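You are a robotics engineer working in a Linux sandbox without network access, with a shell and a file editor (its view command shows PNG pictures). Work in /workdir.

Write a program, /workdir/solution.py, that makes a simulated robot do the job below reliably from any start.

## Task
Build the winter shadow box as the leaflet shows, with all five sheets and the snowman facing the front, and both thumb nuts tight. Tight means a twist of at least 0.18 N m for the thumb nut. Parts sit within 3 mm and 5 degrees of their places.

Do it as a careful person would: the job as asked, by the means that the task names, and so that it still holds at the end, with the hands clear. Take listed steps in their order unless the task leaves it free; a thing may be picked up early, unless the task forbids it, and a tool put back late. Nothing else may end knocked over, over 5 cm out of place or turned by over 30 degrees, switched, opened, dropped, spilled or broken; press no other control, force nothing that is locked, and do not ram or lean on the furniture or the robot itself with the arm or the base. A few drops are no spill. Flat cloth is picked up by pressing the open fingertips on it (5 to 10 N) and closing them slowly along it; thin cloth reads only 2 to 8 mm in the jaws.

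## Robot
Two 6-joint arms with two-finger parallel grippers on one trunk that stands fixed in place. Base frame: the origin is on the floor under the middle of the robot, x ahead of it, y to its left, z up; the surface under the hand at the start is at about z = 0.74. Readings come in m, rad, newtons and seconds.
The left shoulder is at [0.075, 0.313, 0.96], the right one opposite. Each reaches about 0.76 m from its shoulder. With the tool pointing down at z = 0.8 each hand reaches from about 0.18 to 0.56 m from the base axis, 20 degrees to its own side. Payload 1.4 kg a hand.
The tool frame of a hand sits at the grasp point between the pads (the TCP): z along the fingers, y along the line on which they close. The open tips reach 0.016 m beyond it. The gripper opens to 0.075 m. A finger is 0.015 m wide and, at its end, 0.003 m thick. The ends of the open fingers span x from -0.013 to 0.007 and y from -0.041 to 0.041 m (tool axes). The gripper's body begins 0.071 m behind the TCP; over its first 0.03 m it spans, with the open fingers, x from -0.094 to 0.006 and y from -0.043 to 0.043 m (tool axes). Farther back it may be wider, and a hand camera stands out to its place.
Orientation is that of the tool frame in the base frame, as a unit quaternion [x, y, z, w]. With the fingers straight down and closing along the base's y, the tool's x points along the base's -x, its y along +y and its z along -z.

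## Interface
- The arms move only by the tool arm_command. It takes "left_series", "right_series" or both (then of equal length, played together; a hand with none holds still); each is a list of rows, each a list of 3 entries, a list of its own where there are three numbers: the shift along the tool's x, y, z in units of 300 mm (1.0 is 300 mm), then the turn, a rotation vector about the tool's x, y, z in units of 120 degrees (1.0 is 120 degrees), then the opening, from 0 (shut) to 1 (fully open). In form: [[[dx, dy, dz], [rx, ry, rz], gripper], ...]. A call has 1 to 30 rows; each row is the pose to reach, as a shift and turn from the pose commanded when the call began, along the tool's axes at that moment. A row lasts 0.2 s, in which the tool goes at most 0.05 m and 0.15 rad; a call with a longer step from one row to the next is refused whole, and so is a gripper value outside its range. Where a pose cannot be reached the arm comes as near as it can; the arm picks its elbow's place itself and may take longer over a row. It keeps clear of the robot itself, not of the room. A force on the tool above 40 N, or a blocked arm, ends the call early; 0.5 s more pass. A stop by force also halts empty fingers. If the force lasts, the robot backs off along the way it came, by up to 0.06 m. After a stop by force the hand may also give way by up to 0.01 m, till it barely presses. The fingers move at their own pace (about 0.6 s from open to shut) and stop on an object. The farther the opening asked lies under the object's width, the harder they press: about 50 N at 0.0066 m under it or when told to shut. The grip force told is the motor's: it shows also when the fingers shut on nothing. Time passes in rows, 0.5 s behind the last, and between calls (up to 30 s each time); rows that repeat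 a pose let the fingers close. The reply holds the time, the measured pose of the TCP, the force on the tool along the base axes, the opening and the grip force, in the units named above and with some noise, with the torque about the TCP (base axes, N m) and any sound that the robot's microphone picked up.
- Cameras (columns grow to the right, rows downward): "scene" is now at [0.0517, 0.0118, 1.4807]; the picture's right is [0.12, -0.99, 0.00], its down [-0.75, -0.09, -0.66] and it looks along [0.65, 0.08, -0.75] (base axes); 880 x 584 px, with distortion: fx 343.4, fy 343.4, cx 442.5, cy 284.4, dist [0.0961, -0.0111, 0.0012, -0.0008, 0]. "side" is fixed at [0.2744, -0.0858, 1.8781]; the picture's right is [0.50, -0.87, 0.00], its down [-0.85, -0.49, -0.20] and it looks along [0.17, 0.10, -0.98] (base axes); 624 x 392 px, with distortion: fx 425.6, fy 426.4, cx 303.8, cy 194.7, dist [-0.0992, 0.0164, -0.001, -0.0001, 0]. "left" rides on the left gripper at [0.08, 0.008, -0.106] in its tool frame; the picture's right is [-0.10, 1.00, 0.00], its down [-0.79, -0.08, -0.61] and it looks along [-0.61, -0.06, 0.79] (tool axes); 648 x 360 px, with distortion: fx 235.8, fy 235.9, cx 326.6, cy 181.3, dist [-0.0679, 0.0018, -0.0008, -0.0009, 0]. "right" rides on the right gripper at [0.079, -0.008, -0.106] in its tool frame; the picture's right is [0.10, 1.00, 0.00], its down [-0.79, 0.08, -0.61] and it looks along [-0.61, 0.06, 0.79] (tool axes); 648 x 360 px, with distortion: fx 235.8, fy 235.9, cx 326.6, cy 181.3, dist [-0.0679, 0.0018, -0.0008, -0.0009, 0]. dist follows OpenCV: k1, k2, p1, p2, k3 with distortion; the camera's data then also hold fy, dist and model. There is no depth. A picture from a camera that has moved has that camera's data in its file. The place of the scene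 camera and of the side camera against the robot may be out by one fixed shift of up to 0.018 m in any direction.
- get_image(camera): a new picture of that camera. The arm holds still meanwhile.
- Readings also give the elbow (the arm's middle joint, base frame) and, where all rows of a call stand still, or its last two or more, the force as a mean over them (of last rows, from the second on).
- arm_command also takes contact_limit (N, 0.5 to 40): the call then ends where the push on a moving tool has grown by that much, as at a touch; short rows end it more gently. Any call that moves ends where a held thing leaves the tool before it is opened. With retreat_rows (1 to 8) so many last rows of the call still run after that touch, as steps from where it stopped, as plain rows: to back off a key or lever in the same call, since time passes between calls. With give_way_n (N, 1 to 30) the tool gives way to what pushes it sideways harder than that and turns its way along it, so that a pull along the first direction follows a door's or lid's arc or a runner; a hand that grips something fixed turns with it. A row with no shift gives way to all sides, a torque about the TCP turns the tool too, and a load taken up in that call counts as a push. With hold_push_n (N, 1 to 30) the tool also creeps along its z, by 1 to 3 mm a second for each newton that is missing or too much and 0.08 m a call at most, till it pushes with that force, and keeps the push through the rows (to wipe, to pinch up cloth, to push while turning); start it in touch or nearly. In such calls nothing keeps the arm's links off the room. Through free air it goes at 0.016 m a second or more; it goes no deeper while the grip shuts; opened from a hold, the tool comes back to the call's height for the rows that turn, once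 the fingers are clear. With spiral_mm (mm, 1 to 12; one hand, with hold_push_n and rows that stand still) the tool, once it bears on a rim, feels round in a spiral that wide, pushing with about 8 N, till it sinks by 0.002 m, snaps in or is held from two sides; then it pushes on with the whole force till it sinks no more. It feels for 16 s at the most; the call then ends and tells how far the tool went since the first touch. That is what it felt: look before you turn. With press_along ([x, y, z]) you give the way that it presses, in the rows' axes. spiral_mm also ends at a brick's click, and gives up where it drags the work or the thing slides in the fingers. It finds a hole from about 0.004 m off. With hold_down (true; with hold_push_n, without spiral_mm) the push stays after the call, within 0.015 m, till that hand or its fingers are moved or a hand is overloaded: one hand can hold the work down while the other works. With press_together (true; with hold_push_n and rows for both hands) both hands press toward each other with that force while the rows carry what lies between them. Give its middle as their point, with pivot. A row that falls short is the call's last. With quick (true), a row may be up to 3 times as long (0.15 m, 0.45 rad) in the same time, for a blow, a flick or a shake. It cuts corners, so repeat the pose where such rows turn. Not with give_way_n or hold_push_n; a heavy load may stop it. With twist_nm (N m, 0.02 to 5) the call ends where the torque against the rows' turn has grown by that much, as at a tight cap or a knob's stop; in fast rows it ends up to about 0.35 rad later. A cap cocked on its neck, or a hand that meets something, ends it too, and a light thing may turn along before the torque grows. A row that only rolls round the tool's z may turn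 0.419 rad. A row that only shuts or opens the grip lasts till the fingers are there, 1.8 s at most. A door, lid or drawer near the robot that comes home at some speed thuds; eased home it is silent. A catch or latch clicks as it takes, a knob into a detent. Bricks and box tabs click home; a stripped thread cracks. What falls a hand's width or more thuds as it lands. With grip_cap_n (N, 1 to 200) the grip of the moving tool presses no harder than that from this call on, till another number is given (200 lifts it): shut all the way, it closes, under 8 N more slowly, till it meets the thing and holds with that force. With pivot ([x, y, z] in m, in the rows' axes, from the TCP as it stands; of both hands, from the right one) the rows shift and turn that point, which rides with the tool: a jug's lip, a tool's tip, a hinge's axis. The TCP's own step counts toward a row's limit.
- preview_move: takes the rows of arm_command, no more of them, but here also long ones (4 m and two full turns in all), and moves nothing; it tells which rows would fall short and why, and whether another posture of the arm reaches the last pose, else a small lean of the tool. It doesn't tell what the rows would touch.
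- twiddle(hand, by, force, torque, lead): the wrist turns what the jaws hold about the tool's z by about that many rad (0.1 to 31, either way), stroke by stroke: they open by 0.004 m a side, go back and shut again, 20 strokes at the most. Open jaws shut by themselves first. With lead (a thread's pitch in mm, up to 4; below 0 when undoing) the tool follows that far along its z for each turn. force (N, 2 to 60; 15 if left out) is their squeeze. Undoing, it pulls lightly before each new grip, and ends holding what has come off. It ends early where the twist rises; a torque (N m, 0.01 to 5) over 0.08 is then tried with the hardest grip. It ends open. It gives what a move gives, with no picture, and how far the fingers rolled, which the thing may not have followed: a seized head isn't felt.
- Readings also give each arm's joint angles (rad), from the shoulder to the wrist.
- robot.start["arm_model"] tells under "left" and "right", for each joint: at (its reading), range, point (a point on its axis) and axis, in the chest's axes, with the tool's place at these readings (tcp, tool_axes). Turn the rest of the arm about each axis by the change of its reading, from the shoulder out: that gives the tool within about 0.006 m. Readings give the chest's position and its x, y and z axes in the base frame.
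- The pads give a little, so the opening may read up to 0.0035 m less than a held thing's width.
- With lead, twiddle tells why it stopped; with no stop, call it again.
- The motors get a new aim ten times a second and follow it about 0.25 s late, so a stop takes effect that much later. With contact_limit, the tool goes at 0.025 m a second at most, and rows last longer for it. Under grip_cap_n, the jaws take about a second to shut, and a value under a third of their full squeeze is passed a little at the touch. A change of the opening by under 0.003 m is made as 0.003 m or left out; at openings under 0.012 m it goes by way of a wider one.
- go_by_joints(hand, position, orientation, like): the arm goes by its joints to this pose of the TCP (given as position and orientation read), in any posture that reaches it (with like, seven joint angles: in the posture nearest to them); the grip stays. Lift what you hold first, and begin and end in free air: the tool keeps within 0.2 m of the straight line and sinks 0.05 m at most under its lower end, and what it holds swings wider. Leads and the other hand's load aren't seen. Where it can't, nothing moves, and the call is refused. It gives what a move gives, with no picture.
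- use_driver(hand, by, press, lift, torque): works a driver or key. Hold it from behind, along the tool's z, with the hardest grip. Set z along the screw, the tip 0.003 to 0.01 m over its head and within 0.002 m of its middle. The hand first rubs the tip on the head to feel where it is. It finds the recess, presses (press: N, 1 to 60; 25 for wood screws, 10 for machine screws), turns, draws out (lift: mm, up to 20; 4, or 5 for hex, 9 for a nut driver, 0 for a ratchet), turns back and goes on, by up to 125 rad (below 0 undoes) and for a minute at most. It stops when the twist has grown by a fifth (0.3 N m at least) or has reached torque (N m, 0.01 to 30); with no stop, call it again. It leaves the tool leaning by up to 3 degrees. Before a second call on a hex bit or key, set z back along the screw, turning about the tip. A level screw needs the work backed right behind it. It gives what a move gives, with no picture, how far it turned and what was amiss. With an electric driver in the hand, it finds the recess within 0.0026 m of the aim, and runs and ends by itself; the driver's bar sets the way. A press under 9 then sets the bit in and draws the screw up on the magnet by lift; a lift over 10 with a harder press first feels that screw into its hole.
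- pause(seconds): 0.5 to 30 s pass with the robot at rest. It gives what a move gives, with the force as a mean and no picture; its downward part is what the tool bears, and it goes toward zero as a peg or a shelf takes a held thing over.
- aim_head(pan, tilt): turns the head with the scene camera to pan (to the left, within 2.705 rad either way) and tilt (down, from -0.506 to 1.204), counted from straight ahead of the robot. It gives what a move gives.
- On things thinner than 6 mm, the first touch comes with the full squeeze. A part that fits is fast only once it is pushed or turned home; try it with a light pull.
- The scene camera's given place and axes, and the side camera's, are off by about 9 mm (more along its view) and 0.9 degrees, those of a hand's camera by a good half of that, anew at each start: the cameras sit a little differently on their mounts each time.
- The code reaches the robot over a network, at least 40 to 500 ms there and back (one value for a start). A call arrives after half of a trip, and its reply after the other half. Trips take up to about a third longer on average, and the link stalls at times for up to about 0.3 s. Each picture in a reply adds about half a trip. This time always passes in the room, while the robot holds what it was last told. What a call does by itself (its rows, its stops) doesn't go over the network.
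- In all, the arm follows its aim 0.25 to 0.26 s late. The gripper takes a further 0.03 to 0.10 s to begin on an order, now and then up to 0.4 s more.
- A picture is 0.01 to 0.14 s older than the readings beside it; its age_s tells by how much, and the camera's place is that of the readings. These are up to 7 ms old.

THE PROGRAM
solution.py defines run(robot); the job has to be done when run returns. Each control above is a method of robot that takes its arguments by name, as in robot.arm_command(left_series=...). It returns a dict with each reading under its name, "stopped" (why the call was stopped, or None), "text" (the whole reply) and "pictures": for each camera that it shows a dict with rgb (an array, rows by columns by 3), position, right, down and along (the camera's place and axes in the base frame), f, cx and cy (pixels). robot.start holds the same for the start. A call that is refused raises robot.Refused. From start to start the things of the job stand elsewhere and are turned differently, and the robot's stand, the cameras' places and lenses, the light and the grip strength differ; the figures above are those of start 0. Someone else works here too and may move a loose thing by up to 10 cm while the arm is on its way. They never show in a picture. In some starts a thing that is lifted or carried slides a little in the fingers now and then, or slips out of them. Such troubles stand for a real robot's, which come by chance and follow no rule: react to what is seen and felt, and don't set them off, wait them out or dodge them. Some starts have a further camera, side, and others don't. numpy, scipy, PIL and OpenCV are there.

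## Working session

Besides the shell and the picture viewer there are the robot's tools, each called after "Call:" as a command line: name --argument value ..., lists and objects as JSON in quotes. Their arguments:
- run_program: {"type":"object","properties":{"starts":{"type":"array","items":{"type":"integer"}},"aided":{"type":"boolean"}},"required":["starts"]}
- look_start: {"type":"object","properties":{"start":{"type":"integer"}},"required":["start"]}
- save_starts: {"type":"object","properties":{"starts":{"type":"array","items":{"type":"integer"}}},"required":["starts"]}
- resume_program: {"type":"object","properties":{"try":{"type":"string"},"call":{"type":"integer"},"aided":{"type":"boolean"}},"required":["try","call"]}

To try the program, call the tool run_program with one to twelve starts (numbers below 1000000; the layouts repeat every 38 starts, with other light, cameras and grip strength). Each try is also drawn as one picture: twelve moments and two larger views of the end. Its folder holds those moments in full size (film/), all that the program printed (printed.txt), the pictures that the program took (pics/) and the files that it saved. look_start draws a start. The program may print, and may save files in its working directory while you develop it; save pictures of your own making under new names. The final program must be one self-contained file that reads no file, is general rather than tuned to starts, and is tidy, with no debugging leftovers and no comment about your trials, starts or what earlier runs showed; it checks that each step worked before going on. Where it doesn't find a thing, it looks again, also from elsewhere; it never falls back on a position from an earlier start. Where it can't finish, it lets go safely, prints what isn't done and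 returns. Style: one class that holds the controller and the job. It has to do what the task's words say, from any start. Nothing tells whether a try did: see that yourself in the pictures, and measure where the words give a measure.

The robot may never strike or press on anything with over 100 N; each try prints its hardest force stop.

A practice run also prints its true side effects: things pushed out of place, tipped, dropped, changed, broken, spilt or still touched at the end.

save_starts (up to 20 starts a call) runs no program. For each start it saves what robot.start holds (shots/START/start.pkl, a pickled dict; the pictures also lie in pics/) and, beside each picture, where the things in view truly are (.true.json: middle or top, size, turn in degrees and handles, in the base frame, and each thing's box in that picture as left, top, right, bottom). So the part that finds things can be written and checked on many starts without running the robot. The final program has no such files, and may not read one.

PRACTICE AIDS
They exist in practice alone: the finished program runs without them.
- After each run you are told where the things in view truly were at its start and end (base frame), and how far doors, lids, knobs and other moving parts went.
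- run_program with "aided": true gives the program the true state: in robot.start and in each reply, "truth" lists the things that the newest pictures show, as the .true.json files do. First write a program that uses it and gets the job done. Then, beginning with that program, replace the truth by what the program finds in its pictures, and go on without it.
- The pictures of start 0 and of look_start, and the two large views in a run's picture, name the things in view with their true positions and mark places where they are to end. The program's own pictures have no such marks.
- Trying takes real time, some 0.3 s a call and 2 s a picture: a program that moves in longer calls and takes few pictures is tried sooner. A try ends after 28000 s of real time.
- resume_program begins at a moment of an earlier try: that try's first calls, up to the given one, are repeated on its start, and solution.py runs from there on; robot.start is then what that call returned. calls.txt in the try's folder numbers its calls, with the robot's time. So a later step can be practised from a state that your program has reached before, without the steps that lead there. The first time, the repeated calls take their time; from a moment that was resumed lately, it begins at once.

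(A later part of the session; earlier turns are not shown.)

```bash
cd /workdir && cat > t24.py <<'E'
from t23 import *
b=world(0); b.state[48]=WORK_X
for fy in (-0.062,-0.012,0.038,0.088,0.138):
  b.state[49]=fy
  for name,r in (('village',4),('night sky',1)):
    at=b.box@pose((RAILS_X[r],RAILS_Y,BOARD_TOP)); b.put(name,at); seat=b.box@pose((SLOTS[name],0,FLOOR_TOP))
    obs=b.obstacles(name)
    for c,T,w in b.grasps(name,at):
        end=seat@inv(at)@T
        print(fy,name,dbg_angles(T),[round(b.reserve('left',X),2) for X in (T,b.backed(T,.05),shifted(T,dz=.133),end,shifted(end,dz=.118))],round(b.room_at('left',[T],.022,obs),4),round(b.room_at('left',[end],.018,obs),4))
E
python3 t24.py | grep village
```

```text
-0.062 village yaw 90 pitch 25 [0.09, -0.02, -0.54, -0.71, -1.26] 0.0253 -1.0
-0.062 village yaw 90 pitch 35 [-0.02, -0.21, -0.71, -1.08, -1.6] -1.0 -1.0
-0.062 village yaw 90 pitch 15 [0.18, 0.12, -0.28, -0.36, -0.92] 0.0258 -1.0
-0.062 village yaw 90 pitch 45 [-0.18, -0.59, -0.9, -1.46, -1.93] -1.0 -1.0
-0.062 village yaw -90 pitch 25 [0.54, 0.36, 0.02, 0.62, 0.05] 0.0253 0.03
-0.062 village yaw -90 pitch 35 [0.58, 0.39, 0.07, 0.86, 0.41] 0.0233 0.0283
-0.062 village yaw -90 pitch 15 [0.49, 0.31, -0.06, 0.36, -0.35] 0.0258 0.03
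-0.062 village yaw -90 pitch 45 [0.54, 0.39, 0.11, 0.89, 0.67] 0.0213 0.0033
-0.012 village yaw 90 pitch 25 [0.2, 0.1, -0.27, -0.43, -0.99] 0.0253 -1.0
-0.012 village yaw 90 pitch 35 [0.1, -0.03, -0.43, -0.76, -1.29] 0.0113 -1.0
-0.012 village yaw 90 pitch 15 [0.29, 0.2, -0.17, -0.26, -0.69] 0.0258 -1.0
-0.012 village yaw 90 pitch 45 [-0.03, -0.21, -0.68, -1.11, -1.6] -1.0 -1.0
-0.012 village yaw -90 pitch 25 [0.5, 0.31, -0.02, 0.69, 0.22] 0.0253 0.03
-0.012 village yaw -90 pitch 35 [0.46, 0.3, -0.02, 0.88, 0.44] 0.0233 0.0283
-0.012 village yaw -90 pitch 15 [0.48, 0.31, -0.05, 0.48, -0.09] 0.0258 0.03
-0.012 village yaw -90 pitch 45 [0.37, 0.25, -0.04, 0.84, 0.65] 0.0213 0.0033
0.038 village yaw 90 pitch 25 [0.33, 0.19, -0.15, -0.26, -0.75] 0.0253 -1.0
0.038 village yaw 90 pitch 35 [0.23, 0.11, -0.23, -0.37, -1.02] 0.0113 -1.0
0.038 village yaw 90 pitch 15 [0.41, 0.25, -0.1, -0.17, -0.38] 0.0258 -1.0
0.038 village yaw 90 pitch 45 [0.11, -0.02, -0.34, -0.79, -1.29] 0.006 -1.0
0.038 village yaw -90 pitch 25 [0.41, 0.25, -0.09, 0.71, 0.26] 0.0253 0.03
0.038 village yaw -90 pitch 35 [0.32, 0.19, -0.13, 0.87, 0.43] 0.0233 0.0283
0.038 village yaw -90 pitch 15 [0.46, 0.28, -0.07, 0.56, 0.08] 0.0258 0.03
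0.038 village yaw -90 pitch 45 [0.21, 0.09, -0.2, 0.8, 0.59] 0.0213 0.0033
0.088 village yaw 90 pitch 25 [0.45, 0.27, -0.07, -0.16, -0.41] 0.0253 -1.0
0.088 village yaw 90 pitch 35 [0.37, 0.23, -0.09, -0.27, -0.77] 0.0113 -1.0
0.088 village yaw 90 pitch 15 [0.47, 0.29, -0.06, -0.07, -0.19] 0.0258 -1.0
0.088 village yaw 90 pitch 45 [0.26, 0.14, -0.15, -0.39, -1.01] 0.006 -1.0
0.088 village yaw -90 pitch 25 [0.29, 0.17, -0.18, 0.71, 0.26] 0.0253 0.03
0.088 village yaw -90 pitch 35 [0.19, 0.06, -0.28, 0.82, 0.38] 0.0233 0.0283
0.088 village yaw -90 pitch 15 [0.37, 0.23, -0.12, 0.59, 0.14] 0.0258 0.03
0.088 village yaw -90 pitch 45 [0.06, -0.08, -0.41, 0.76, 0.49] 0.0213 0.0033
0.138 village yaw 90 pitch 25 [0.51, 0.33, -0.01, -0.06, -0.24] 0.0253 -1.0
0.138 village yaw 90 pitch 35 [0.51, 0.33, 0.01, -0.17, -0.42] 0.0113 -1.0
0.138 village yaw 90 pitch 15 [0.49, 0.31, -0.05, 0.04, -0.09] 0.0258 0.03
0.138 village yaw 90 pitch 45 [0.42, 0.29, 0.01, -0.3, -0.66] 0.006 -1.0
0.138 village yaw -90 pitch 25 [0.16, 0.07, -0.33, 0.69, 0.24] 0.0253 0.03
0.138 village yaw -90 pitch 35 [0.06, -0.08, -0.58, 0.74, 0.31] 0.0233 0.0283
0.138 village yaw -90 pitch 15 [0.25, 0.17, -0.19, 0.61, 0.16] 0.0258 0.03
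0.138 village yaw -90 pitch 45 [-0.07, -0.29, -0.75, 0.68, 0.37] -1.0 0.0033
```

```bash
cd /workdir && cat t19.py t17.py | head -60
```

```text
from t18 import *
cls=load_class('''
    def solids(self): return moved_solids(self.box,FRAME_SOLIDS+BOARD_SOLIDS+[solid((x-2,165,9),(x+2,305,109)) for x in RAILS_X/MM])
''')
for i in range(38):
    st=start(i); b=cls(SimpleNamespace(start=st)); v=b.view_of('scene',st['pictures']['scene']); t0=time.time()
    ok=b.find_box(v); B=box_of(i); s=f'{i} {ok}  {time.time()-t0:.1f}'
    if ok:
        b.state[48:]=*B[:2,3],0
        s+=f' {b.sight_box(v)}'
        def allowed(P):
            x,y,_=apply(inv(b.box),P).T
            return (x<.15)&(x>-.35)&(y<.15)&(y>-.56)&~((abs(x)<.075)&(abs(y)<.09))
        T=alltruth(i); t0=time.time()
        for part,ts in((SNOWMAN,[T.get('wooden snowman figure')]),(FIR,[T.get('wooden fir figure')]),(NUT,list(T['nuts'].values())),(ROOF,[T['shadow box roof']])):
            hits=b.spot(v,part,allowed,b.solids()); s+=' |'
            for h in hits[:len(ts)+1]:
                sc,P=h.colour,h.pose
                if sc<.3: continue
                d=min(np.linalg.norm(apply(P,[0,0,t['size'][2]/2])-t['centre']) for t in ts)
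                s+=f' {sc*100:.0f}/{h.match*100:.0f}:{d*1000:.0f}'+('L' if P[2,2]<.5 else '')+(' y%.0f'%((heading(P)/DEG-ts[0]['yaw'])%180-90) if part is ROOF else '')
        s+=f' {time.time()-t0:.1f}'
    print(s)
from lib import *
import json,os
def alltruth(i):
    out={}
    for c in('side','left','right','scene'):
        if os.path.exists(f'shots/{i}/pics/000_{c}.true.json'):
            for t in truth(i,c):
                k=t['name']
                if k=='thumb nut':
                    out.setdefault('nuts',{})[tuple(t['centre'])]=t
                else: out[k]=t
    return out
if __name__=='__main__':
  for i in range(38):
    T=alltruth(i); sh=[(k,t) for k,t in T.items() if k.endswith('sheet')]
    k,t=sh[0]; f=np.array(t['centre'][:2])-[{'fir':-76,'nig':-31,'fro':14,'sno':59,'vil':104}[k[:3]]*MM,.235]
    s=f'{i:2d} {f[0]*1000:.0f},{f[1]*1000:4.0f} '
    r=lambda t:'%4.0f,%4.0f'%tuple((np.array(t['centre'][:2])-f)*1000)
    for k in('wooden snowman figure','wooden fir figure','shadow box roof'):
        t=T.get(k); s+='| '+(f"{r(t)} {t['yaw']:4.0f} {'L' if t['tilt']>45 else ' '}" if t else ' '*16)
    print(s+'| '+' '.join(r(t)+('!' if t['tilt']>5 else '') for t in T.get('nuts',{}).values()), [ (t['yaw'],t['tilt']) for k,t in sh if t['yaw']!=-90 or t['tilt']] or '')
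```

```bash
cd /workdir && cat > t25.py <<'E'
from t18 import *
cls=load_class(open('/workdir/dev.py').read().split('def run(')[0])
from lib import *
out={}
for i in range(38):
    T=alltruth(i); st=start(i); B=box_of(i)
    for n,k,part in(('snowman','wooden snowman figure',SNOWMAN),('fir','wooden fir figure',FIR)):
        t=T[k]
        if t['tilt']>45:
            b=cls(SimpleNamespace(start=st)); v=b.view_of('scene',st['pictures']['scene']); b.state[48:]=*B[:2,3],0; b.sight_box(v)
            hits=[h for h in b.spot(v,part,lambda P:np.linalg.norm(P[:,:2]-t['centre'][:2],axis=1)<.06,b.solids()) if lies(h.pose)]
            if hits:
                out[i,n]=heading(hits[0].pose,2)
                print('R',i,n,(B[:2,3]*1000).round(),((np.array(t['centre'])-B[:3,3])*1000).round(),round(out[i,n]/DEG),round(hits[0].merit,2),t['yaw'],t['size'])
            else: print('R',i,n,'none')
pickle.dump(out,open('lying.pkl','wb'))
E
OMP_NUM_THREADS=1 python3 t25.py | grep ^R
```

```text
R 7 snowman [513. 138.] [  -2. -414.   12.] -91 0.63 -4.0 [0.026, 0.026, 0.059]
R 7 fir [513. 138.] [ -65. -416.   12.] -91 0.52 -51.0 [0.029, 0.029, 0.06]
R 9 fir [513. -62.] [-192. -253.   13.] 165 0.55 114.0 [0.029, 0.029, 0.06]
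R 10 fir [513.  88.] [ -89. -420.   12.] -88 0.62 8.0 [0.029, 0.029, 0.06]
R 12 fir [513. -12.] [-165. -308.   12.] 173 0.42 39.0 [0.029, 0.029, 0.06]
R 15 snowman [563. -62.] [-171. -189.   12.] 178 0.73 88.0 [0.026, 0.026, 0.059]
R 16 snowman [563. -12.] [-167. -329.   12.] 176 0.82 -94.0 [0.026, 0.026, 0.059]
R 17 snowman [513. -62.] [-173. -268.   12.] 176 0.62 114.0 [0.026, 0.026, 0.059]
R 18 snowman [563.  38.] [-164. -332.   12.] -175 0.78 -81.0 [0.026, 0.026, 0.059]
R 20 snowman [513. -12.] [-171. -270.   12.] 178 0.77 83.0 [0.026, 0.026, 0.059]
R 22 fir [563. -12.] [-171. -355.   12.] 176 0.43 36.0 [0.029, 0.029, 0.06]
R 23 fir [513. -62.] [-161.   27.   13.] -179 0.51 -102.0 [0.029, 0.029, 0.06]
R 24 fir [563. -12.] [-178. -187.   12.] 175 0.55 -116.0 [0.029, 0.029, 0.06]
R 25 snowman [513.  38.] [-105. -419.   12.] -89 0.43 -177.0 [0.026, 0.026, 0.059]
R 25 fir [513.  38.] [-178. -239.   13.] 179 0.56 -40.0 [0.029, 0.029, 0.06]
R 29 snowman [563. -12.] [-174. -240.   12.] 179 0.81 61.0 [0.026, 0.026, 0.059]
R 30 snowman [513.  88.] [-179. -260.   12.] -178 0.8 -83.0 [0.026, 0.026, 0.059]
R 31 fir [563. -12.] [-192.  -15.   12.] 179 0.53 139.0 [0.029, 0.029, 0.06]
R 32 fir [513. 138.] [-190. -239.   12.] -178 0.57 93.0 [0.029, 0.029, 0.06]
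R 34 snowman [563. -12.] [-164. -253.   12.] -178 0.82 89.0 [0.026, 0.026, 0.059]
R 34 fir [563. -12.] [  14. -410.   12.] -89 0.58 -157.0 [0.029, 0.029, 0.06]
R 37 snowman [563. -12.] [-173.  -48.   12.] -179 0.81 -86.0 [0.026, 0.026, 0.059]
```

```bash
cd /workdir && python3 - <<'E'
import re
def sub(f,a,b):
    s=open(f).read(); assert a in s,(f,a); open(f,'w').write(s.replace(a,b))
open('ed.py','w').write('''def sub(f,a,b):
    f='/workdir/src/'+f if '/' not in f else f
    s=open(f).read(); assert s.count(a)==1,(f,s.count(a),a); open(f,'w').write(s.replace(a,b))
''')
f='src/i_handle.py'
sub(f,'''                    lifted = shifted(T, dz=WALL_TOP + 0.01 if part is SHEET else 0.03)
                    pick_cost, opening = self.rate(hand, [T, self.backed(T, 0.025), self.backed(T, 0.05), lifted],
                                                   width, obstacles)
''','''                    poses = [T, self.backed(T, 0.025), self.backed(T, 0.05), shifted(T, dz=0.03)]
                    pick_cost, opening = self.rate(hand, poses, width, obstacles)
''')
sub(f,'''        solids = [piece for other in self.things.keys() - {name}
                  for piece in moved_solids(self.where(other), PARTS[other].solids)]
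        solids += moved_solids(self.box, FRAME_SOLIDS[1:])
        places''','''        solids = self.solids(name, fixed=FRAME_SOLIDS[1:])
        places''')
sub(f,'''            if distance(solid_points(moved_solids(T, part.solids)), 0.0, self.solids(name)[1:]) > 0.015:''','''            if distance(solid_points(moved_solids(T, part.solids)), 0.0, self.solids(name, fixed=FRAME_SOLIDS)) > 0.015:''')
f='src/h_plan.py'
sub(f,'''    def solids(self, *skipped):
        """The box, the board and all known things."""
        solids = moved_solids(self.box, FRAME_SOLIDS + BOARD_SOLIDS)
''','''    def solids(self, *skipped, fixed=(*FRAME_SOLIDS, *BOARD_SOLIDS)):
        """The box, the board and all known things."""
        solids = moved_solids(self.box, fixed)
''')
sub(f,'''    def leg(self, hand''','''    def within_reach(self, hand, T):
        """T, with the fingers leaning ahead as far as the wrist needs to get there."""
        pinch = apply(T, PINCH)
        across = unit(np.cross(pinch - SHOULDER * [1, SIDE[hand], 1], [0, 0, 1]))
        poses = [pose(pinch, rotv(lean * DEG * across) @ T[:3, :3]) @ pose(-PINCH) for lean in range(0, 26, 2)]
        return next((T for T in poses if self.reserve(hand, T) > 0.03), poses[-1])

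    def leg(self, hand''')
sub('src/j_job.py','''self.straight(plan.hand, shifted(self.tool(plan.hand), dz=0.1))''','''self.straight(plan.hand, self.within_reach(plan.hand, shifted(self.tool(plan.hand), dz=0.1)))''')
sub('t23.py','''rel=np.array(t['centre'])-B[:3,3]; R=rz(math.pi if rel[0]<-.15 else -math.pi/2)@ry(t['tilt']*DEG)''','''R=rz(pickle.load(open('lying.pkl','rb'))[i,n])@ry(t['tilt']*DEG)''')
E
export OMP_NUM_THREADS=1; (timeout 570 python3 t23.py "range(0,38,2)" > /tmp/o0.txt 2>&1 &) ; timeout 570 python3 t23.py "range(1,38,2)" > /tmp/o1.txt 2>&1; sleep 5; cat /tmp/o0.txt /tmp/o1.txt
```

```text
0: sno:r0.3a | sno:r0.2 fir:l0.1 nig:l0.4 vil:l0.6 fir:l0.6 sno:l0.6 fro:l0.6 roo:r0.2 fir:r1.6a fir:l1.1 sec:r1.1 45s
2: | sno:r0.4 fir:l0.1 nig:l0.4 vil:l0.6 fir:l0.6 sno:l0.6 fro:l0.6 roo:r0.2 fir:r1.5a fir:l1.1 sec:r0.9 32s
4: sno:r0.3a fir:r0.3a | sno:r0.2 fir:l0.1 nig:l0.4 vil:l0.6 fir:l0.6 sno:l0.6 fro:l0.6 roo:r0.2 fir:r1.6a fir:l0.8 sec:r1.2 38s
6: | sno:r0.2a sno:r0.2 fir:l0.1 nig:l0.4 vil:l0.6 fir:l0.6 sno:l0.6 fro:l0.6 roo:r0.2 fir:r1.5a fir:l1.1 sec:r0.9 46s
8: fir:r0.3a | sno:r0.6 fir:l0.1 nig:l0.4 vil:l0.6 fir:l0.6 sno:l0.6 fro:l0.6 roo:r0.3 fir:l1.0 sec:r1.2 30s
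10: fir:r0.4L fir:l2.0a | sno:l0.4 fir:l0.1 nig:l0.4 vil:l0.6 fir:l0.7 sno:l0.6 fro:l0.6 roo:r0.3 fir:l1.0 sec:r1.3 9s
12: sno:r0.7a !!no plan fir 3s
14: sno:r0.1a | sno:r0.2 fir:l0.1 nig:r0.4 vil:l0.8 fir:r0.5 sno:l0.5 fro:l0.5 roo:r0.1 fir:r1.4 sec:r0.9 7s
16: sno:r2.5a | sno:r0.9 fir:l0.4 nig:l0.4 vil:l0.6 fir:l0.6 sno:l0.6 fro:l0.6 roo:r0.2 !!no plan first nut 56s
18: sno:r2.1a | sno:r1.2 fir:l0.1 nig:l0.4 vil:l0.6 fir:l0.6 sno:l0.6 fro:l0.6 roo:r0.2 fir:r1.7a fir:l0.9 sec:r1.2 42s
20: sno:r1.5L sno:r2.1a fir:r0.2a | sno:l1.5 fir:r0.4 nig:l0.4 vil:l0.6 fir:l0.6 sno:l0.6 fro:l0.6 roo:r0.2 fir:r1.0a fir:l1.6 sec:r0.9 35s
22: fir:r1.7a | sno:l1.9 fir:r0.4 nig:l0.4 vil:l0.6 fir:l0.6 sno:l0.6 fro:l0.6 roo:r0.2 fir:r1.5a fir:l1.1 sec:r0.9 36s
24: sno:r1.0a fir:r2.0a | sno:r0.5 fir:l0.2 nig:l0.4 vil:l0.6 fir:l0.6 sno:l0.6 fro:l0.6 roo:r0.2 fir:r1.4a fir:l1.1 sec:r0.9 33s
26: sno:r0.1a fir:l0.8a | sno:r0.1 fir:l0.1 nig:l0.8 vil:l0.9 fir:l1.1 sno:l0.8 fro:l0.9 roo:l0.3 fir:l0.9 sec:l1.1 33s
28: | sno:r1.2 fir:l0.1 nig:l0.4 vil:l0.6 fir:l0.6 sno:l0.6 fro:l0.6 roo:r0.2 fir:r1.4a fir:l1.1 sec:r1.2 44s
1: sno:r1.4a | sno:r0.1 fir:l0.1 nig:l0.4 vil:l0.6 fir:l0.6 sno:l0.6 fro:l0.6 roo:r0.2 fir:r1.6a fir:l0.8 sec:r1.2 37s
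3: sno:r0.9a fir:r0.4a | sno:r0.2 fir:r0.3 nig:r0.4 vil:l0.8 fir:r0.5 sno:l0.5 fro:l0.5 roo:r0.2 fir:r1.5 sec:r0.9 17s
5: fir:r0.6a | sno:r1.6 fir:r0.4 nig:l0.4 vil:l0.6 fir:l0.6 sno:l0.6 fro:l0.6 roo:r0.2 fir:r1.4a fir:l1.2 sec:r0.9 40s
7: | sno:r1.6a sno:r0.1 fir:r1.7a fir:l0.1 nig:l0.8 vil:l0.9 fir:l1.1 sno:l0.8 fro:l0.9 roo:l0.3 fir:l0.9 sec:l1.1 10s
9: fir:r0.1L fir:r1.4a | sno:r0.9a sno:r0.1 fir:r0.4 nig:r0.4 vil:l0.8 fir:r0.5 sno:l0.5 fro:l0.5 roo:r0.1 fir:r1.5 sec:r0.9 17s
11: | sno:r0.1 fir:r0.4 nig:l0.4 vil:l0.6 fir:l0.6 sno:l0.6 fro:l0.6 roo:r0.2 fir:r1.2a fir:l1.2 sec:r1.0 36s
13: fir:r0.4a | sno:r0.7a sno:r0.2 fir:r0.4 nig:r0.4 vil:l0.8 fir:r0.5 sno:l0.5 fro:l0.5 roo:r0.1 fir:r1.5 sec:r0.9 17s
15: sno:r2.3a fir:r0.5a | sno:r0.2a sno:r0.2 fir:r0.3 nig:r0.4 vil:l0.8 fir:r0.5 sno:l0.5 fro:l0.5 roo:r0.1 fir:r1.5 sec:r0.9 17s
17: sno:r1.4L sno:r1.9a | sno:r2.4 fir:l0.1 nig:r0.4 vil:l0.8 fir:r0.5 sno:l0.5 fro:l0.5 roo:r0.1 fir:r1.5 sec:r0.9 8s
19: sno:r1.2a | sno:r0.2 fir:l0.2 nig:l0.4 vil:l0.6 fir:l0.6 sno:l0.6 fro:l0.6 roo:r0.2 fir:r1.6a fir:l0.8 sec:r1.2 38s
21: sno:r1.0a fir:r0.3a | sno:r0.6 fir:r0.4 nig:r0.4 vil:l0.8 fir:r0.5 sno:l0.5 fro:l0.5 roo:r0.1 fir:r1.5 sec:r0.9 14s
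23: fir:r1.8a | sno:r0.2 fir:l0.1 nig:r0.4 vil:l0.8 fir:r0.5 sno:l0.5 fro:l0.5 roo:r0.1 fir:r1.4 sec:r0.9 6s
25: sno:r1.6L sno:r1.9a fir:r0.2L fir:r2.5a | sno:r0.2a sno:r0.2 fir:l0.1 nig:l0.4 vil:l0.6 fir:l0.6 sno:l0.6 fro:l0.6 roo:r0.2 !!no plan first nut 57s
27: fir:r0.2a | sno:r1.2 fir:l0.1 nig:l0.4 vil:l0.6 fir:l0.7 sno:l0.6 fro:l0.6 roo:r0.2 fir:l0.9 sec:r1.3 9s
29: sno:r2.2a | sno:r0.5 fir:l0.1 nig:l0.4 vil:l0.6 fir:l0.6 sno:l0.6 fro:l0.6 roo:r0.2 fir:r1.4a fir:l1.1 sec:r0.9 32s
31: sno:r0.3a fir:r2.2a | sno:r0.2 fir:l0.2 nig:l0.4 vil:l0.6 fir:l0.6 sno:l0.6 fro:l0.6 roo:r0.2 fir:r1.5a fir:l1.1 sec:r1.0 44s
33: sno:r1.4a | sno:r0.2 fir:l0.1 nig:l0.4 vil:l0.6 fir:l0.7 sno:l0.6 fro:l0.6 roo:r0.3 fir:l0.9 sec:r1.3 13s
35: sno:r0.1a | sno:r0.2 fir:l0.1 nig:l0.4 vil:l0.6 fir:l0.6 sno:l0.6 fro:l0.6 roo:r0.1 fir:r1.1a fir:l1.6 sec:r0.9 31s
37: sno:r2.9a | sno:r0.9 fir:l0.4 nig:l0.4 vil:l0.6 fir:l0.6 sno:l0.6 fro:l0.6 roo:r0.2 !!no plan first nut 64s
```

```bash
cd /workdir && cat > b1.py <<'E'
def body(b):
    b.prepare(); b.mark('prepared')
    b.clear_the_way(); b.mark('cleared')
    b.draw_board_near(); b.mark('pulled')
    for name in FIGURES:
        b.fit_figure(name); b.mark(name)
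    for name in SLOTS:
        b.fit_sheet(name); b.mark(name)
    b.fit_roof()
E
python3 mk.py b1.py
```

```text
(no output)
```

Call:
run_program --starts '[0]' --aided true

```text
start 0: the program ran to its end; ended at 88 s after 48 calls; force stops 0; side effects: none; picture: runs/016_start0/film.png
truly, at the start (base frame, m): night sky sheet middle [0.532, 0.273, 0.799], turned -90.0 degrees; village sheet middle [0.667, 0.273, 0.799], turned -90.0 degrees; fir wood sheet middle [0.487, 0.273, 0.799], turned -90.0 degrees; snowdrift sheet middle [0.622, 0.273, 0.799], turned -90.0 degrees; front arch sheet middle [0.577, 0.273, 0.799], turned -90.0 degrees; shadow box roof middle [0.635, -0.19, 0.764], turned -90.0 degrees; wooden snowman figure middle [0.534, -0.317, 0.778], turned -35.0 degrees; wooden fir figure middle [0.481, -0.225, 0.779], turned 16.0 degrees; thumb nut middle [0.517, -0.089, 0.755], turned -142.0 degrees; thumb nut middle [0.473, -0.147, 0.755], turned -92.0 degrees
truly, at the end (base frame, m): night sky sheet middle [0.532, 0.273, 0.799], turned -90.0 degrees; village sheet middle [0.667, 0.273, 0.799], turned -90.0 degrees; fir wood sheet middle [0.487, 0.273, 0.799], turned -90.0 degrees; snowdrift sheet middle [0.622, 0.273, 0.799], turned -90.0 degrees; front arch sheet middle [0.577, 0.273, 0.799], turned -90.0 degrees; shadow box roof middle [0.635, -0.19, 0.764], turned -90.0 degrees; wooden snowman figure middle [0.534, -0.317, 0.778], turned -35.0 degrees; wooden fir figure middle [0.481, -0.225, 0.779], turned 16.0 degrees; thumb nut middle [0.517, -0.089, 0.755], turned -142.0 degrees; thumb nut middle [0.473, -0.147, 0.755], turned -92.0 degrees; leaflet middle [0.843, -0.29, 0.873], turned -93.0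 degrees; shadow box frame middle [0.563, 0.038, 0.815], turned -90.0 degrees; shadow box board middle [0.577, 0.038, 0.751], turned -90.0 degrees
 find fir scene [(0.63, 0.87, False), (0.53, 0.53, False)]
DBG find first nut scene [(0.88, 0.92, False), (0.86, 0.94, False)]
DBG find second nut scene [(0.86, 0.94, False)]
[6 p1] [8 p2] DBG sight left 0.15 0.89 480 [  8.9 -33.5   8.1 -53.  -33.2  11.8]
[10 p3] DBG sight left 0.15 0.88 551 [-2.  -1.6 -0.6  1.8  7.1 -6.6]
[12 p4] DBG sight left 0.0 0.64 468 [  0.3  -0.6   0.8 -10.6  -3.8  -4.2]
DBG sight left 0.03 0.74 615 [-0.3 -0.   1.1 -4.8 -0.5  5.1]
[14 p5] DBG sight left 0.0 0.9 442 [-0.4 -0.4  0.2 -2.7  3.7 -2.7]
[16 p6] DBG sight left 0.0 0.88 484 [-0.5  0.2 -0.1  1.4  2.  -3. ]
[19 p7] [21 p8] DBG sight right 0.15 0.87 596 [ -0.4 -18.3 -10.6   0.6  42.6 -30.8]
[22 p9] [24 p10] DBG sight right 0.15 0.89 544 [ -0.3   3.1   0.9  -1.4 -10.    4.7]
[25 p11] [27 p12] DBG sight right 0.0 0.7 466 [-0.5 -1.6 -0.5  3.5  2.2  0.8]
DBG sight right 0.03 0.79 606 [-0.8 -1.7 -0.3  1.   4.2 -2.3]
[29 p13] DBG sight right 0.0 0.91 456 [0.1 0.3 0.1 0.2 2.5 1.9]
[31 p14] DBG sight right 0.0 0.91 488 [-0.1 -0.2 -1.1 -1.3  1.   0.5]

=== prepared call 32 clock 58.4 cpu 8
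[35 p15] DBG sight right 0.0 0.84 184 [-0.3 -2.6 -0.5 -5.  -4.   2. ]
DBG refit snowman 0.84 147 [-0.6  0.3  0.3] TRUE [-5.2  0.6 -0.6] yaw -125 vs -9 tilt 0 vs 0
DBG face 0.01 246 305 0.08
[38 p16] DBG sight right 0.0 0.77 13 [ -0.3  -0.5  -1.5   0.4 -10.4 -14. ]
DBG refit snowman 0.89 148 [-1.4 -0.9 -0. ] TRUE [-3.8  1.5 -0.6] yaw -125 vs -9 tilt 0 vs 0
DBG face 0.03 243 244 0.11
[42 p17] DBG sight right 0.0 0.0 0 [0. 0. 0. 0. 0. 0.]
DBG refit snowman 0.87 144 [-0.2 -1.3  0.2] TRUE [-3.7  2.8 -0.8] yaw -125 vs -9 tilt 0 vs 0
DBG face 0.0 0 356 0.04
[45 p18] DBG sight right 0.0 0.83 329 [-0.9 -1.  -0.9 -2.   3.5  3.1]
DBG refit snowman 0.85 145 [1. 2. 0.] TRUE [-4.7  0.7 -0.9] yaw -125 vs -9 tilt 0 vs 0
DBG face 0.04 243 244 0.09
[48 p19] DBG sight right 0.0 1.0 5 [  0.7  -0.6   0.   -9.8 -10.    0.2]
DBG refit snowman 0.84 147 [ 0.  -1.4 -0.2] TRUE [-4.6  2.1 -0.7] yaw -125 vs -9 tilt 0 vs 0
DBG face 0.0 243 40 0.04
Traceback (most recent call last):
  File "solution.py", line 1758, in run
    try: body(b)
         ~~~~^^^
  File "solution.py", line 1765, in body
    b.clear_the_way(); b.mark('cleared')
    ~~~~~~~~~~~~~~~^^
  File "solution.py", line 1685, in clear_the_way
    self.examine(name)
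    ~~~~~~~~~~~~^^^^^^
  File "solution.py", line 1210, in examine
    raise Trouble(f"the {name} cannot be made out")
<run_path>.Trouble: the snowman cannot be made out


=== end call 48 clock 88.0 cpu 9
```

```bash
cd /workdir && cat > t26.py <<'E'
from lib import *
import sys
run=sys.argv[1]; name=sys.argv[2]; ims=[]
for k in eval(sys.argv[3]):
    b,v=from_pic(run,k); T=b.where(name); u=project(v,apply(T,[[0,0,float(sys.argv[4]) if len(sys.argv)>4 else .03]]))[0].astype(int)
    big=cv2.copyMakeBorder(v.rgb,100,100,100,100,0); r=int(sys.argv[5]) if len(sys.argv)>5 else 50
    u=np.clip(u,0,v.size)
    ims.append(cv2.resize(big[u[1]+100-r:u[1]+100+r,u[0]+100-r:u[0]+100+r],(400,400),interpolation=cv2.INTER_CUBIC))
save('a',grid(ims,min(4,len(ims))))
E
python3 t26.py 016_start0 snowman "range(15,20)"
```

```text
(no output)
```

View /workdir/v/a.png

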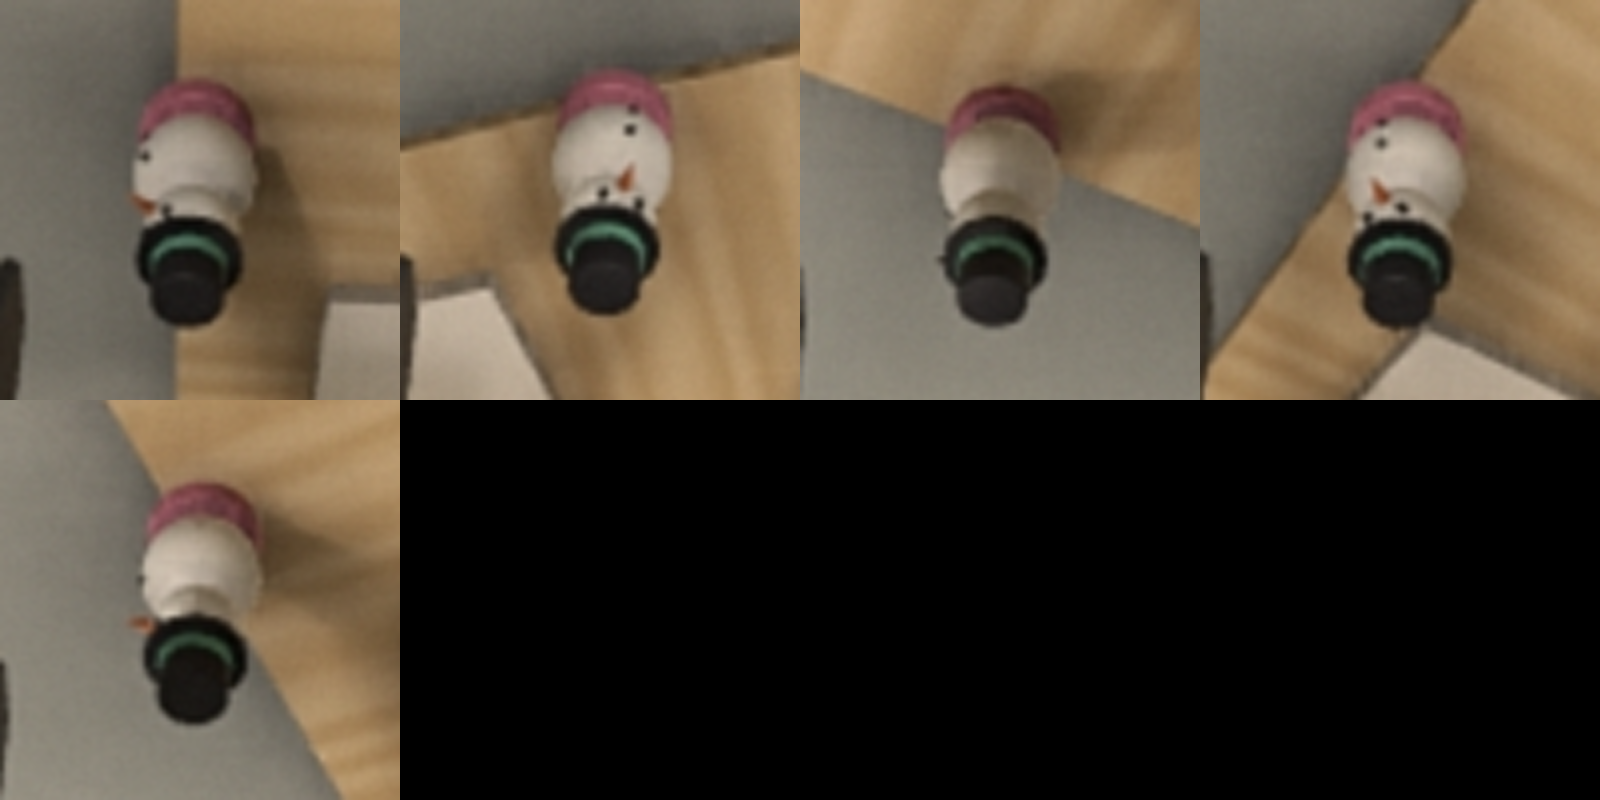

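```bash
cd /workdir && cat > t27.py <<'E'
from lib import *
ims=[];S=10
for k in range(15,20):
    b,v=from_pic('016_start0',k); b.sight_box(v); b.refit('snowman',v); T=b.where('snowman'); T=pose(T[:3,3],rz(-125*DEG))
    u=project(v,apply(T,[[0,0,.03]]))[0].astype(int)
    lg=np.log(cv2.GaussianBlur(v.rgb.astype(np.float32),(0,0),.5)+10)
    ker=cv2.getStructuringElement(cv2.MORPH_ELLIPSE,(7,7))
    dark=cv2.morphologyEx(lg[...,1],cv2.MORPH_BLACKHAT,ker); red=cv2.morphologyEx(lg[...,0]-lg[...,1],cv2.MORPH_TOPHAT,ker)
    im=draw(v,apply(T,np.vstack([NOSE,COALS,np.array([(12.5,0,15.5)])*MM])),S,(0,255,0))
    cr=lambda im:im[(u[1]-25)*S:(u[1]+25)*S,(u[0]-18)*S:(u[0]+18)*S]
    m=cv2.resize(np.clip(np.dstack([red*500,dark*200,dark*200]),0,255).astype(np.uint8),None,fx=S,fy=S,interpolation=cv2.INTER_CUBIC)
    ims.append(np.vstack([cr(im),cr(m)]))
save('a',grid(ims,5))
E
python3 t27.py >/dev/null
```

```text
(no output)
```

View /workdir/v/a.png

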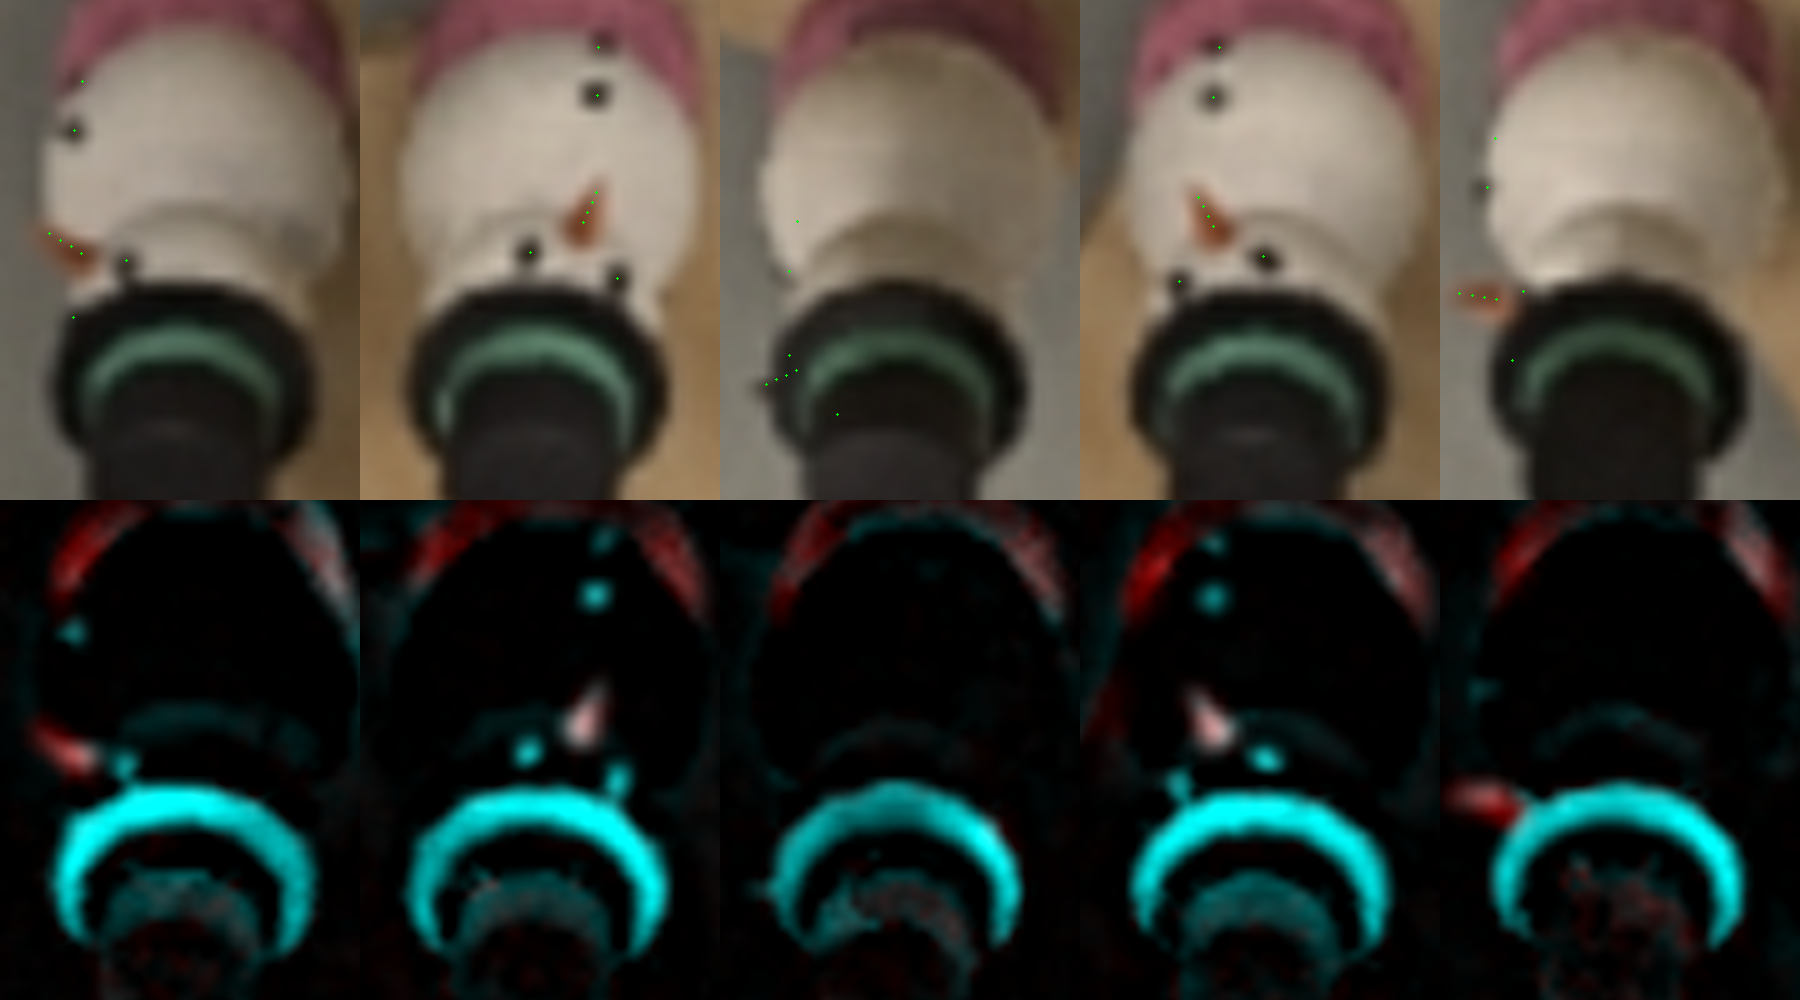

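```bash
cd /workdir && python3 - <<'E'
from ed import sub
s=open('src/g_find.py').read()
a=s.index('        T, maps, turns = self.where("snowman")'); b=s.index('        self.put("snowman", T @ pose(R=rz(turn))')
s=s[:a]+'''        T, turns = self.where("snowman"), np.arange(360) * DEG
        eye = apply(inv(T), view.pose[:3, 3])
        red, green, _ = np.log(cv2.GaussianBlur(view.rgb.astype(np.float32), (0, 0), 0.7) + 10).transpose(2, 0, 1)
        disc = cv2.getStructuringElement(cv2.MORPH_ELLIPSE, (int(0.006 * view.focus[0] / np.linalg.norm(eye)) | 1,) * 2)
        merits = []
        for dots, image in ((NOSE, red - green), (BUTTON, -green)):
            points = np.vstack([dots @ rz(turn).T for turn in turns])
            shown = ~SNOWMAN.hidden(points * [1.05, 1.05, 1], eye) & in_sight(view, apply(T, points))
            pixels = project(view, apply(T, points)).astype(np.float32)
            values = cv2.remap(cv2.morphologyEx(image, cv2.MORPH_TOPHAT, disc), pixels[None], None, cv2.INTER_CUBIC)
            merits.append((values[0] * shown).reshape(360, -1).mean(1))
        best = merits[0].argmax()
        print("DBG face", merits[0].max().round(2), best, merits[1].argmax(), merits[1].max().round(2))
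        if merits[0][best] < 0.15:
            return math.inf
        around = np.arange(best - 20, best + 21)
        merit = (merits[0] + 0.5 * merits[1])[around % 360]
        turn = np.average(around, weights=np.maximum(merit - 0.6 * merit.max(), 0)) * DEG
'''+s[b:]
open('src/g_find.py','w').write(s)
sub('b_model.py','COALS = np.array([(8.5, -3.6, 41), (8.5, 3.6, 41), (12.6, 0, 23)]) * MM','BUTTON = np.array([(12.6, 0, 23)]) * MM')
sub('d_colour.py','''            "orange": ramp(warm, 0.3, 0.55) * ramp(-cold, 0.15, 0.4),\n''','')
sub('/workdir/dev.py','''yaw {wrap((t['yaw'] - 90) * DEG) / DEG:.0f} vs {heading(T) / DEG:.0f}''','''yaw {wrap((t['yaw'] - 90) * DEG) / DEG:.0f} vs {(heading(T) - self.state[50]) / DEG:.1f}''')
E
cat > t27.py <<'E'
from lib import *
for k in range(15,20):
    b,v=from_pic('016_start0',k); b.sight_box(v); b.refit('snowman',v); print(b.read_face(v))
E
python3 t27.py | grep -v sight
```

```text
DBG refit snowman 0.84 147 [-0.6  0.3  0.3] TRUE [-5.2  0.6 -0.6] yaw -125 vs -9.4 tilt 0 vs 0
DBG face 0.23 246 245 0.3
DBG face turn -114.9 TRUE [-5.2  0.6 -0.6] yaw -125 vs -124.2 tilt 0 vs 0
1.0220875385883321
DBG refit snowman 0.89 148 [-1.4 -0.9 -0. ] TRUE [-3.8  1.5 -0.6] yaw -125 vs -9.4 tilt 0 vs 0
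DBG face 0.21 244 244 0.58
DBG face turn -116.1 TRUE [-3.8  1.5 -0.6] yaw -125 vs -125.5 tilt 0 vs 0
0.26089687079896073
DBG refit snowman 0.87 144 [-0.2 -1.3  0.2] TRUE [-3.7  2.8 -0.8] yaw -125 vs -9.4 tilt 0 vs 0
DBG face 0.01 245 2 0.02
inf
DBG refit snowman 0.85 145 [1. 2. 0.] TRUE [-4.7  0.7 -0.9] yaw -125 vs -9.4 tilt 0 vs 0
DBG face 0.23 244 244 0.42
DBG face turn -115.9 TRUE [-4.7  0.7 -0.9] yaw -125 vs -125.3 tilt 0 vs 0
0.44395126398578366
DBG refit snowman 0.84 147 [ 0.  -1.4 -0.2] TRUE [-4.6  2.1 -0.7] yaw -125 vs -9.4 tilt 0 vs 0
DBG face 0.21 245 245 0.12
DBG face turn -115.2 TRUE [-4.6  2.1 -0.7] yaw -125 vs -124.5 tilt 0 vs 0
1.5043299587070935
```

```bash
cd /workdir && python3 - <<'E'
from ed import sub
sub('g_find.py','if merits[0][best] < 0.15:','if merits[0][best] < 0.08:')
s=open('dev.py').read()
a=s.index("        c = apply(T, (0, 0, ts[0]"); b=s.index("def run(robot)")
s=s[:a]+'''        for f in self.robot.truth:
            if 'box frame' in f['name']: self.gauge = pose((*f['centre'][:2], .74), rz((f['yaw'] + 90) * DEG))
        if not hasattr(self, 'gauge') or np.shape(self.gauge) != (4, 4): return ''
        T = inv(self.box) @ T; c = apply(T, (0, 0, ts[0]['size'][2] / 2)); G = inv(self.gauge)
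        t = min(ts, key=lambda t: np.linalg.norm(c - apply(G, t['centre'])))
        return f"TRUE {(apply(G, t['centre']) - c) * 1000} yaw {wrap((t['yaw'] - 90) * DEG + heading(G)) / DEG:.0f} vs {heading(T) / DEG:.1f} tilt {t['tilt']} vs {math.acos(min(1, T[2, 2])) / DEG:.0f}"
'''+s[b:]
open('dev.py','w').write(s)
E
python3 t27.py | grep refit; sed -i 's/^    b.prepare.*$//' b1.py; python3 mk.py b1.py 016_start0 32
```

```text
DBG refit snowman 0.84 147 [-0.6  0.3  0.3] TRUE [-0.4  0.2 -0.6] yaw -125 vs -9.4 tilt 0 vs 0
DBG refit snowman 0.89 148 [-1.4 -0.9 -0. ] TRUE [ 0.9  1.1 -0.6] yaw -125 vs -9.4 tilt 0 vs 0
DBG refit snowman 0.87 144 [-0.2 -1.3  0.2] TRUE [ 1.1  2.4 -0.8] yaw -125 vs -9.4 tilt 0 vs 0
DBG refit snowman 0.85 145 [1. 2. 0.] TRUE [ 0.2  0.3 -0.9] yaw -125 vs -9.4 tilt 0 vs 0
DBG refit snowman 0.84 147 [ 0.  -1.4 -0.2] TRUE [ 0.2  1.7 -0.7] yaw -125 vs -9.4 tilt 0 vs 0
```

Call:
resume_program --try "016_start0" --call 32 --aided true

```text
start 0: the program ran to its end; ended at 441 s after 189 calls; force stops 0; side effects: none; picture: runs/017_start0/film.png
truly, at the start (base frame, m): night sky sheet middle [0.532, 0.273, 0.799], turned -90.0 degrees; village sheet middle [0.667, 0.273, 0.799], turned -90.0 degrees; fir wood sheet middle [0.487, 0.273, 0.799], turned -90.0 degrees; snowdrift sheet middle [0.622, 0.273, 0.799], turned -90.0 degrees; front arch sheet middle [0.577, 0.273, 0.799], turned -90.0 degrees; shadow box roof middle [0.635, -0.19, 0.764], turned -90.0 degrees; wooden snowman figure middle [0.534, -0.317, 0.778], turned -35.0 degrees; wooden fir figure middle [0.481, -0.225, 0.779], turned 16.0 degrees; thumb nut middle [0.517, -0.089, 0.755], turned -142.0 degrees; thumb nut middle [0.473, -0.147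, 0.755], turned -92.0 degrees
truly, at the end (base frame, m): night sky sheet middle [0.357, 0.274, 0.799], turned -90.0 degrees; village sheet middle [0.492, 0.273, 0.799], turned -90.0 degrees; fir wood sheet middle [0.312, 0.274, 0.799], turned -90.0 degrees; snowdrift sheet middle [0.447, 0.274, 0.799], turned -90.0 degrees; front arch sheet middle [0.402, 0.274, 0.799], turned -90.0 degrees; shadow box roof middle [0.464, -0.188, 0.764], turned -90.0 degrees; wooden snowman figure middle [0.333, 0.08, 0.79], turned -97.0 degrees; wooden fir figure middle [0.309, -0.224, 0.779], turned 16.0 degrees; thumb nut middle [0.344, -0.088, 0.755], turned -142.0 degrees; thumb nut middle [0.301, -0.146, 0.755], turned -92.0 degrees; shadow box frame middle [0.387, 0.039, 0.815], turned -90.0 degrees; shadow box board middle [0.402, 0.039, 0.751], turned -90.0 degrees
 False), (0.53, 0.48, False)]
[179 p29] DBG sight right 0.0 0.83 296 [-0.9 -0.4 -0.3 -1.9  6.4  1.9]
DBG refit fir 0.81 124 [0.2 1.1 0.8] TRUE [-1.   0.2 -0.9] yaw -74 vs 3.5 tilt 0 vs 0
DBG plan fir 0.07 left 0.046 [-54. -45.  21.] yaw -60 pitch 35 yaw -44 pitch 35
[184 p30] DBG refit fir 0.53 129 [  6.4 -10.4  -0.5] TRUE [-7.2 10.7 -0.3] yaw -74 vs 3.4 tilt 0 vs 0
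[186 p31] DBG sight scene 0.07 0.6 220 [ 5.  10.3  9.8 13.1  7.3 11.6]
DBG find fir scene [(0.43, 0.63, False)]
[190 p32] DBG sight scene 0.07 0.92 634 [ 3.3  9.2 15.9  1.2  1.  11.7]
DBG find fir scene [(0.65, 0.8, False), (0.53, 0.51, False)]
[193 p33] DBG sight right 0.0 0.84 297 [-0.9 -0.2 -0.  -1.1  6.1  3.1]
DBG refit fir 0.83 123 [0.3 1.4 0.8] TRUE [-1.   0.1 -0.9] yaw -74 vs 7.4 tilt 0 vs 0
DBG plan fir 0.06 left 0.046 [-54. -45.  21.] yaw -60 pitch 35 yaw -48 pitch 35
[198 p34] DBG refit fir 0.44 130 [  4.9 -11.1  -0.6] TRUE [-5.7 11.3 -0.3] yaw -74 vs 7.4 tilt 0 vs 0
[200 p35] DBG sight scene 0.07 0.61 220 [ 1.4  9.  16.   0.2  0.  11.9]
DBG find fir scene [(0.42, 0.7, False)]
[204 p36] DBG sight scene 0.07 0.91 634 [ 3.3  9.1 16.   0.9  0.8 11.3]
DBG find fir scene [(0.65, 0.8, False), (0.54, 0.51, False)]
[207 p37] DBG sight right 0.0 0.83 295 [-0.4 -0.7 -0.2 -0.7  7.7  0.7]
DBG refit fir 0.77 124 [0.  0.9 0.8] TRUE [-0.9  0.3 -1. ] yaw -74 vs -8.6 tilt 0 vs 0
DBG plan fir 0.07 left 0.046 [-54. -45.  21.] yaw -60 pitch 35 yaw -52 pitch 35
[212 p38] DBG refit fir 0.46 128 [  5.1 -10.9  -0.6] TRUE [-5.9 11.3 -0.3] yaw -74 vs -8.6 tilt 0 vs 0
[214 p39] DBG sight scene 0.07 0.56 224 [ 3.4  9.6 12.4  7.7  4.2 11.7]
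DBG find fir scene [(0.43, 0.63, False)]
[218 p40] DBG sight scene 0.07 0.92 633 [ 3.3  9.1 16.   0.8  0.9 11.5]
DBG find fir scene [(0.65, 0.8, False), (0.54, 0.58, False)]
[221 p41] DBG sight right 0.0 0.87 294 [-0.7 -0.6 -0.3 -2.3  5.6  0.8]
DBG refit fir 0.84 124 [0.1 1.1 0.9] TRUE [-0.9  0.2 -1. ] yaw -74 vs -8.6 tilt 0 vs 0
Traceback (most recent call last):
  File "solution.py", line 1759, in run
    try: body(b)
         ~~~~^^^
  File "solution.py", line 1769, in body
    b.fit_figure(name); b.mark(name)
    ~~~~~~~~~~~~^^^^^^
  File "solution.py", line 1691, in fit_figure
    plan = self.bring(name, [seat], 0.03)
  File "solution.py", line 1578, in bring
    plan = self.fetch(name, make_plan)
  File "solution.py", line 1489, in fetch
    raise Trouble(f"the {name} cannot be gripped")
<run_path>.Trouble: the fir cannot be gripped


=== end call 221 clock 441.0 cpu 53
```

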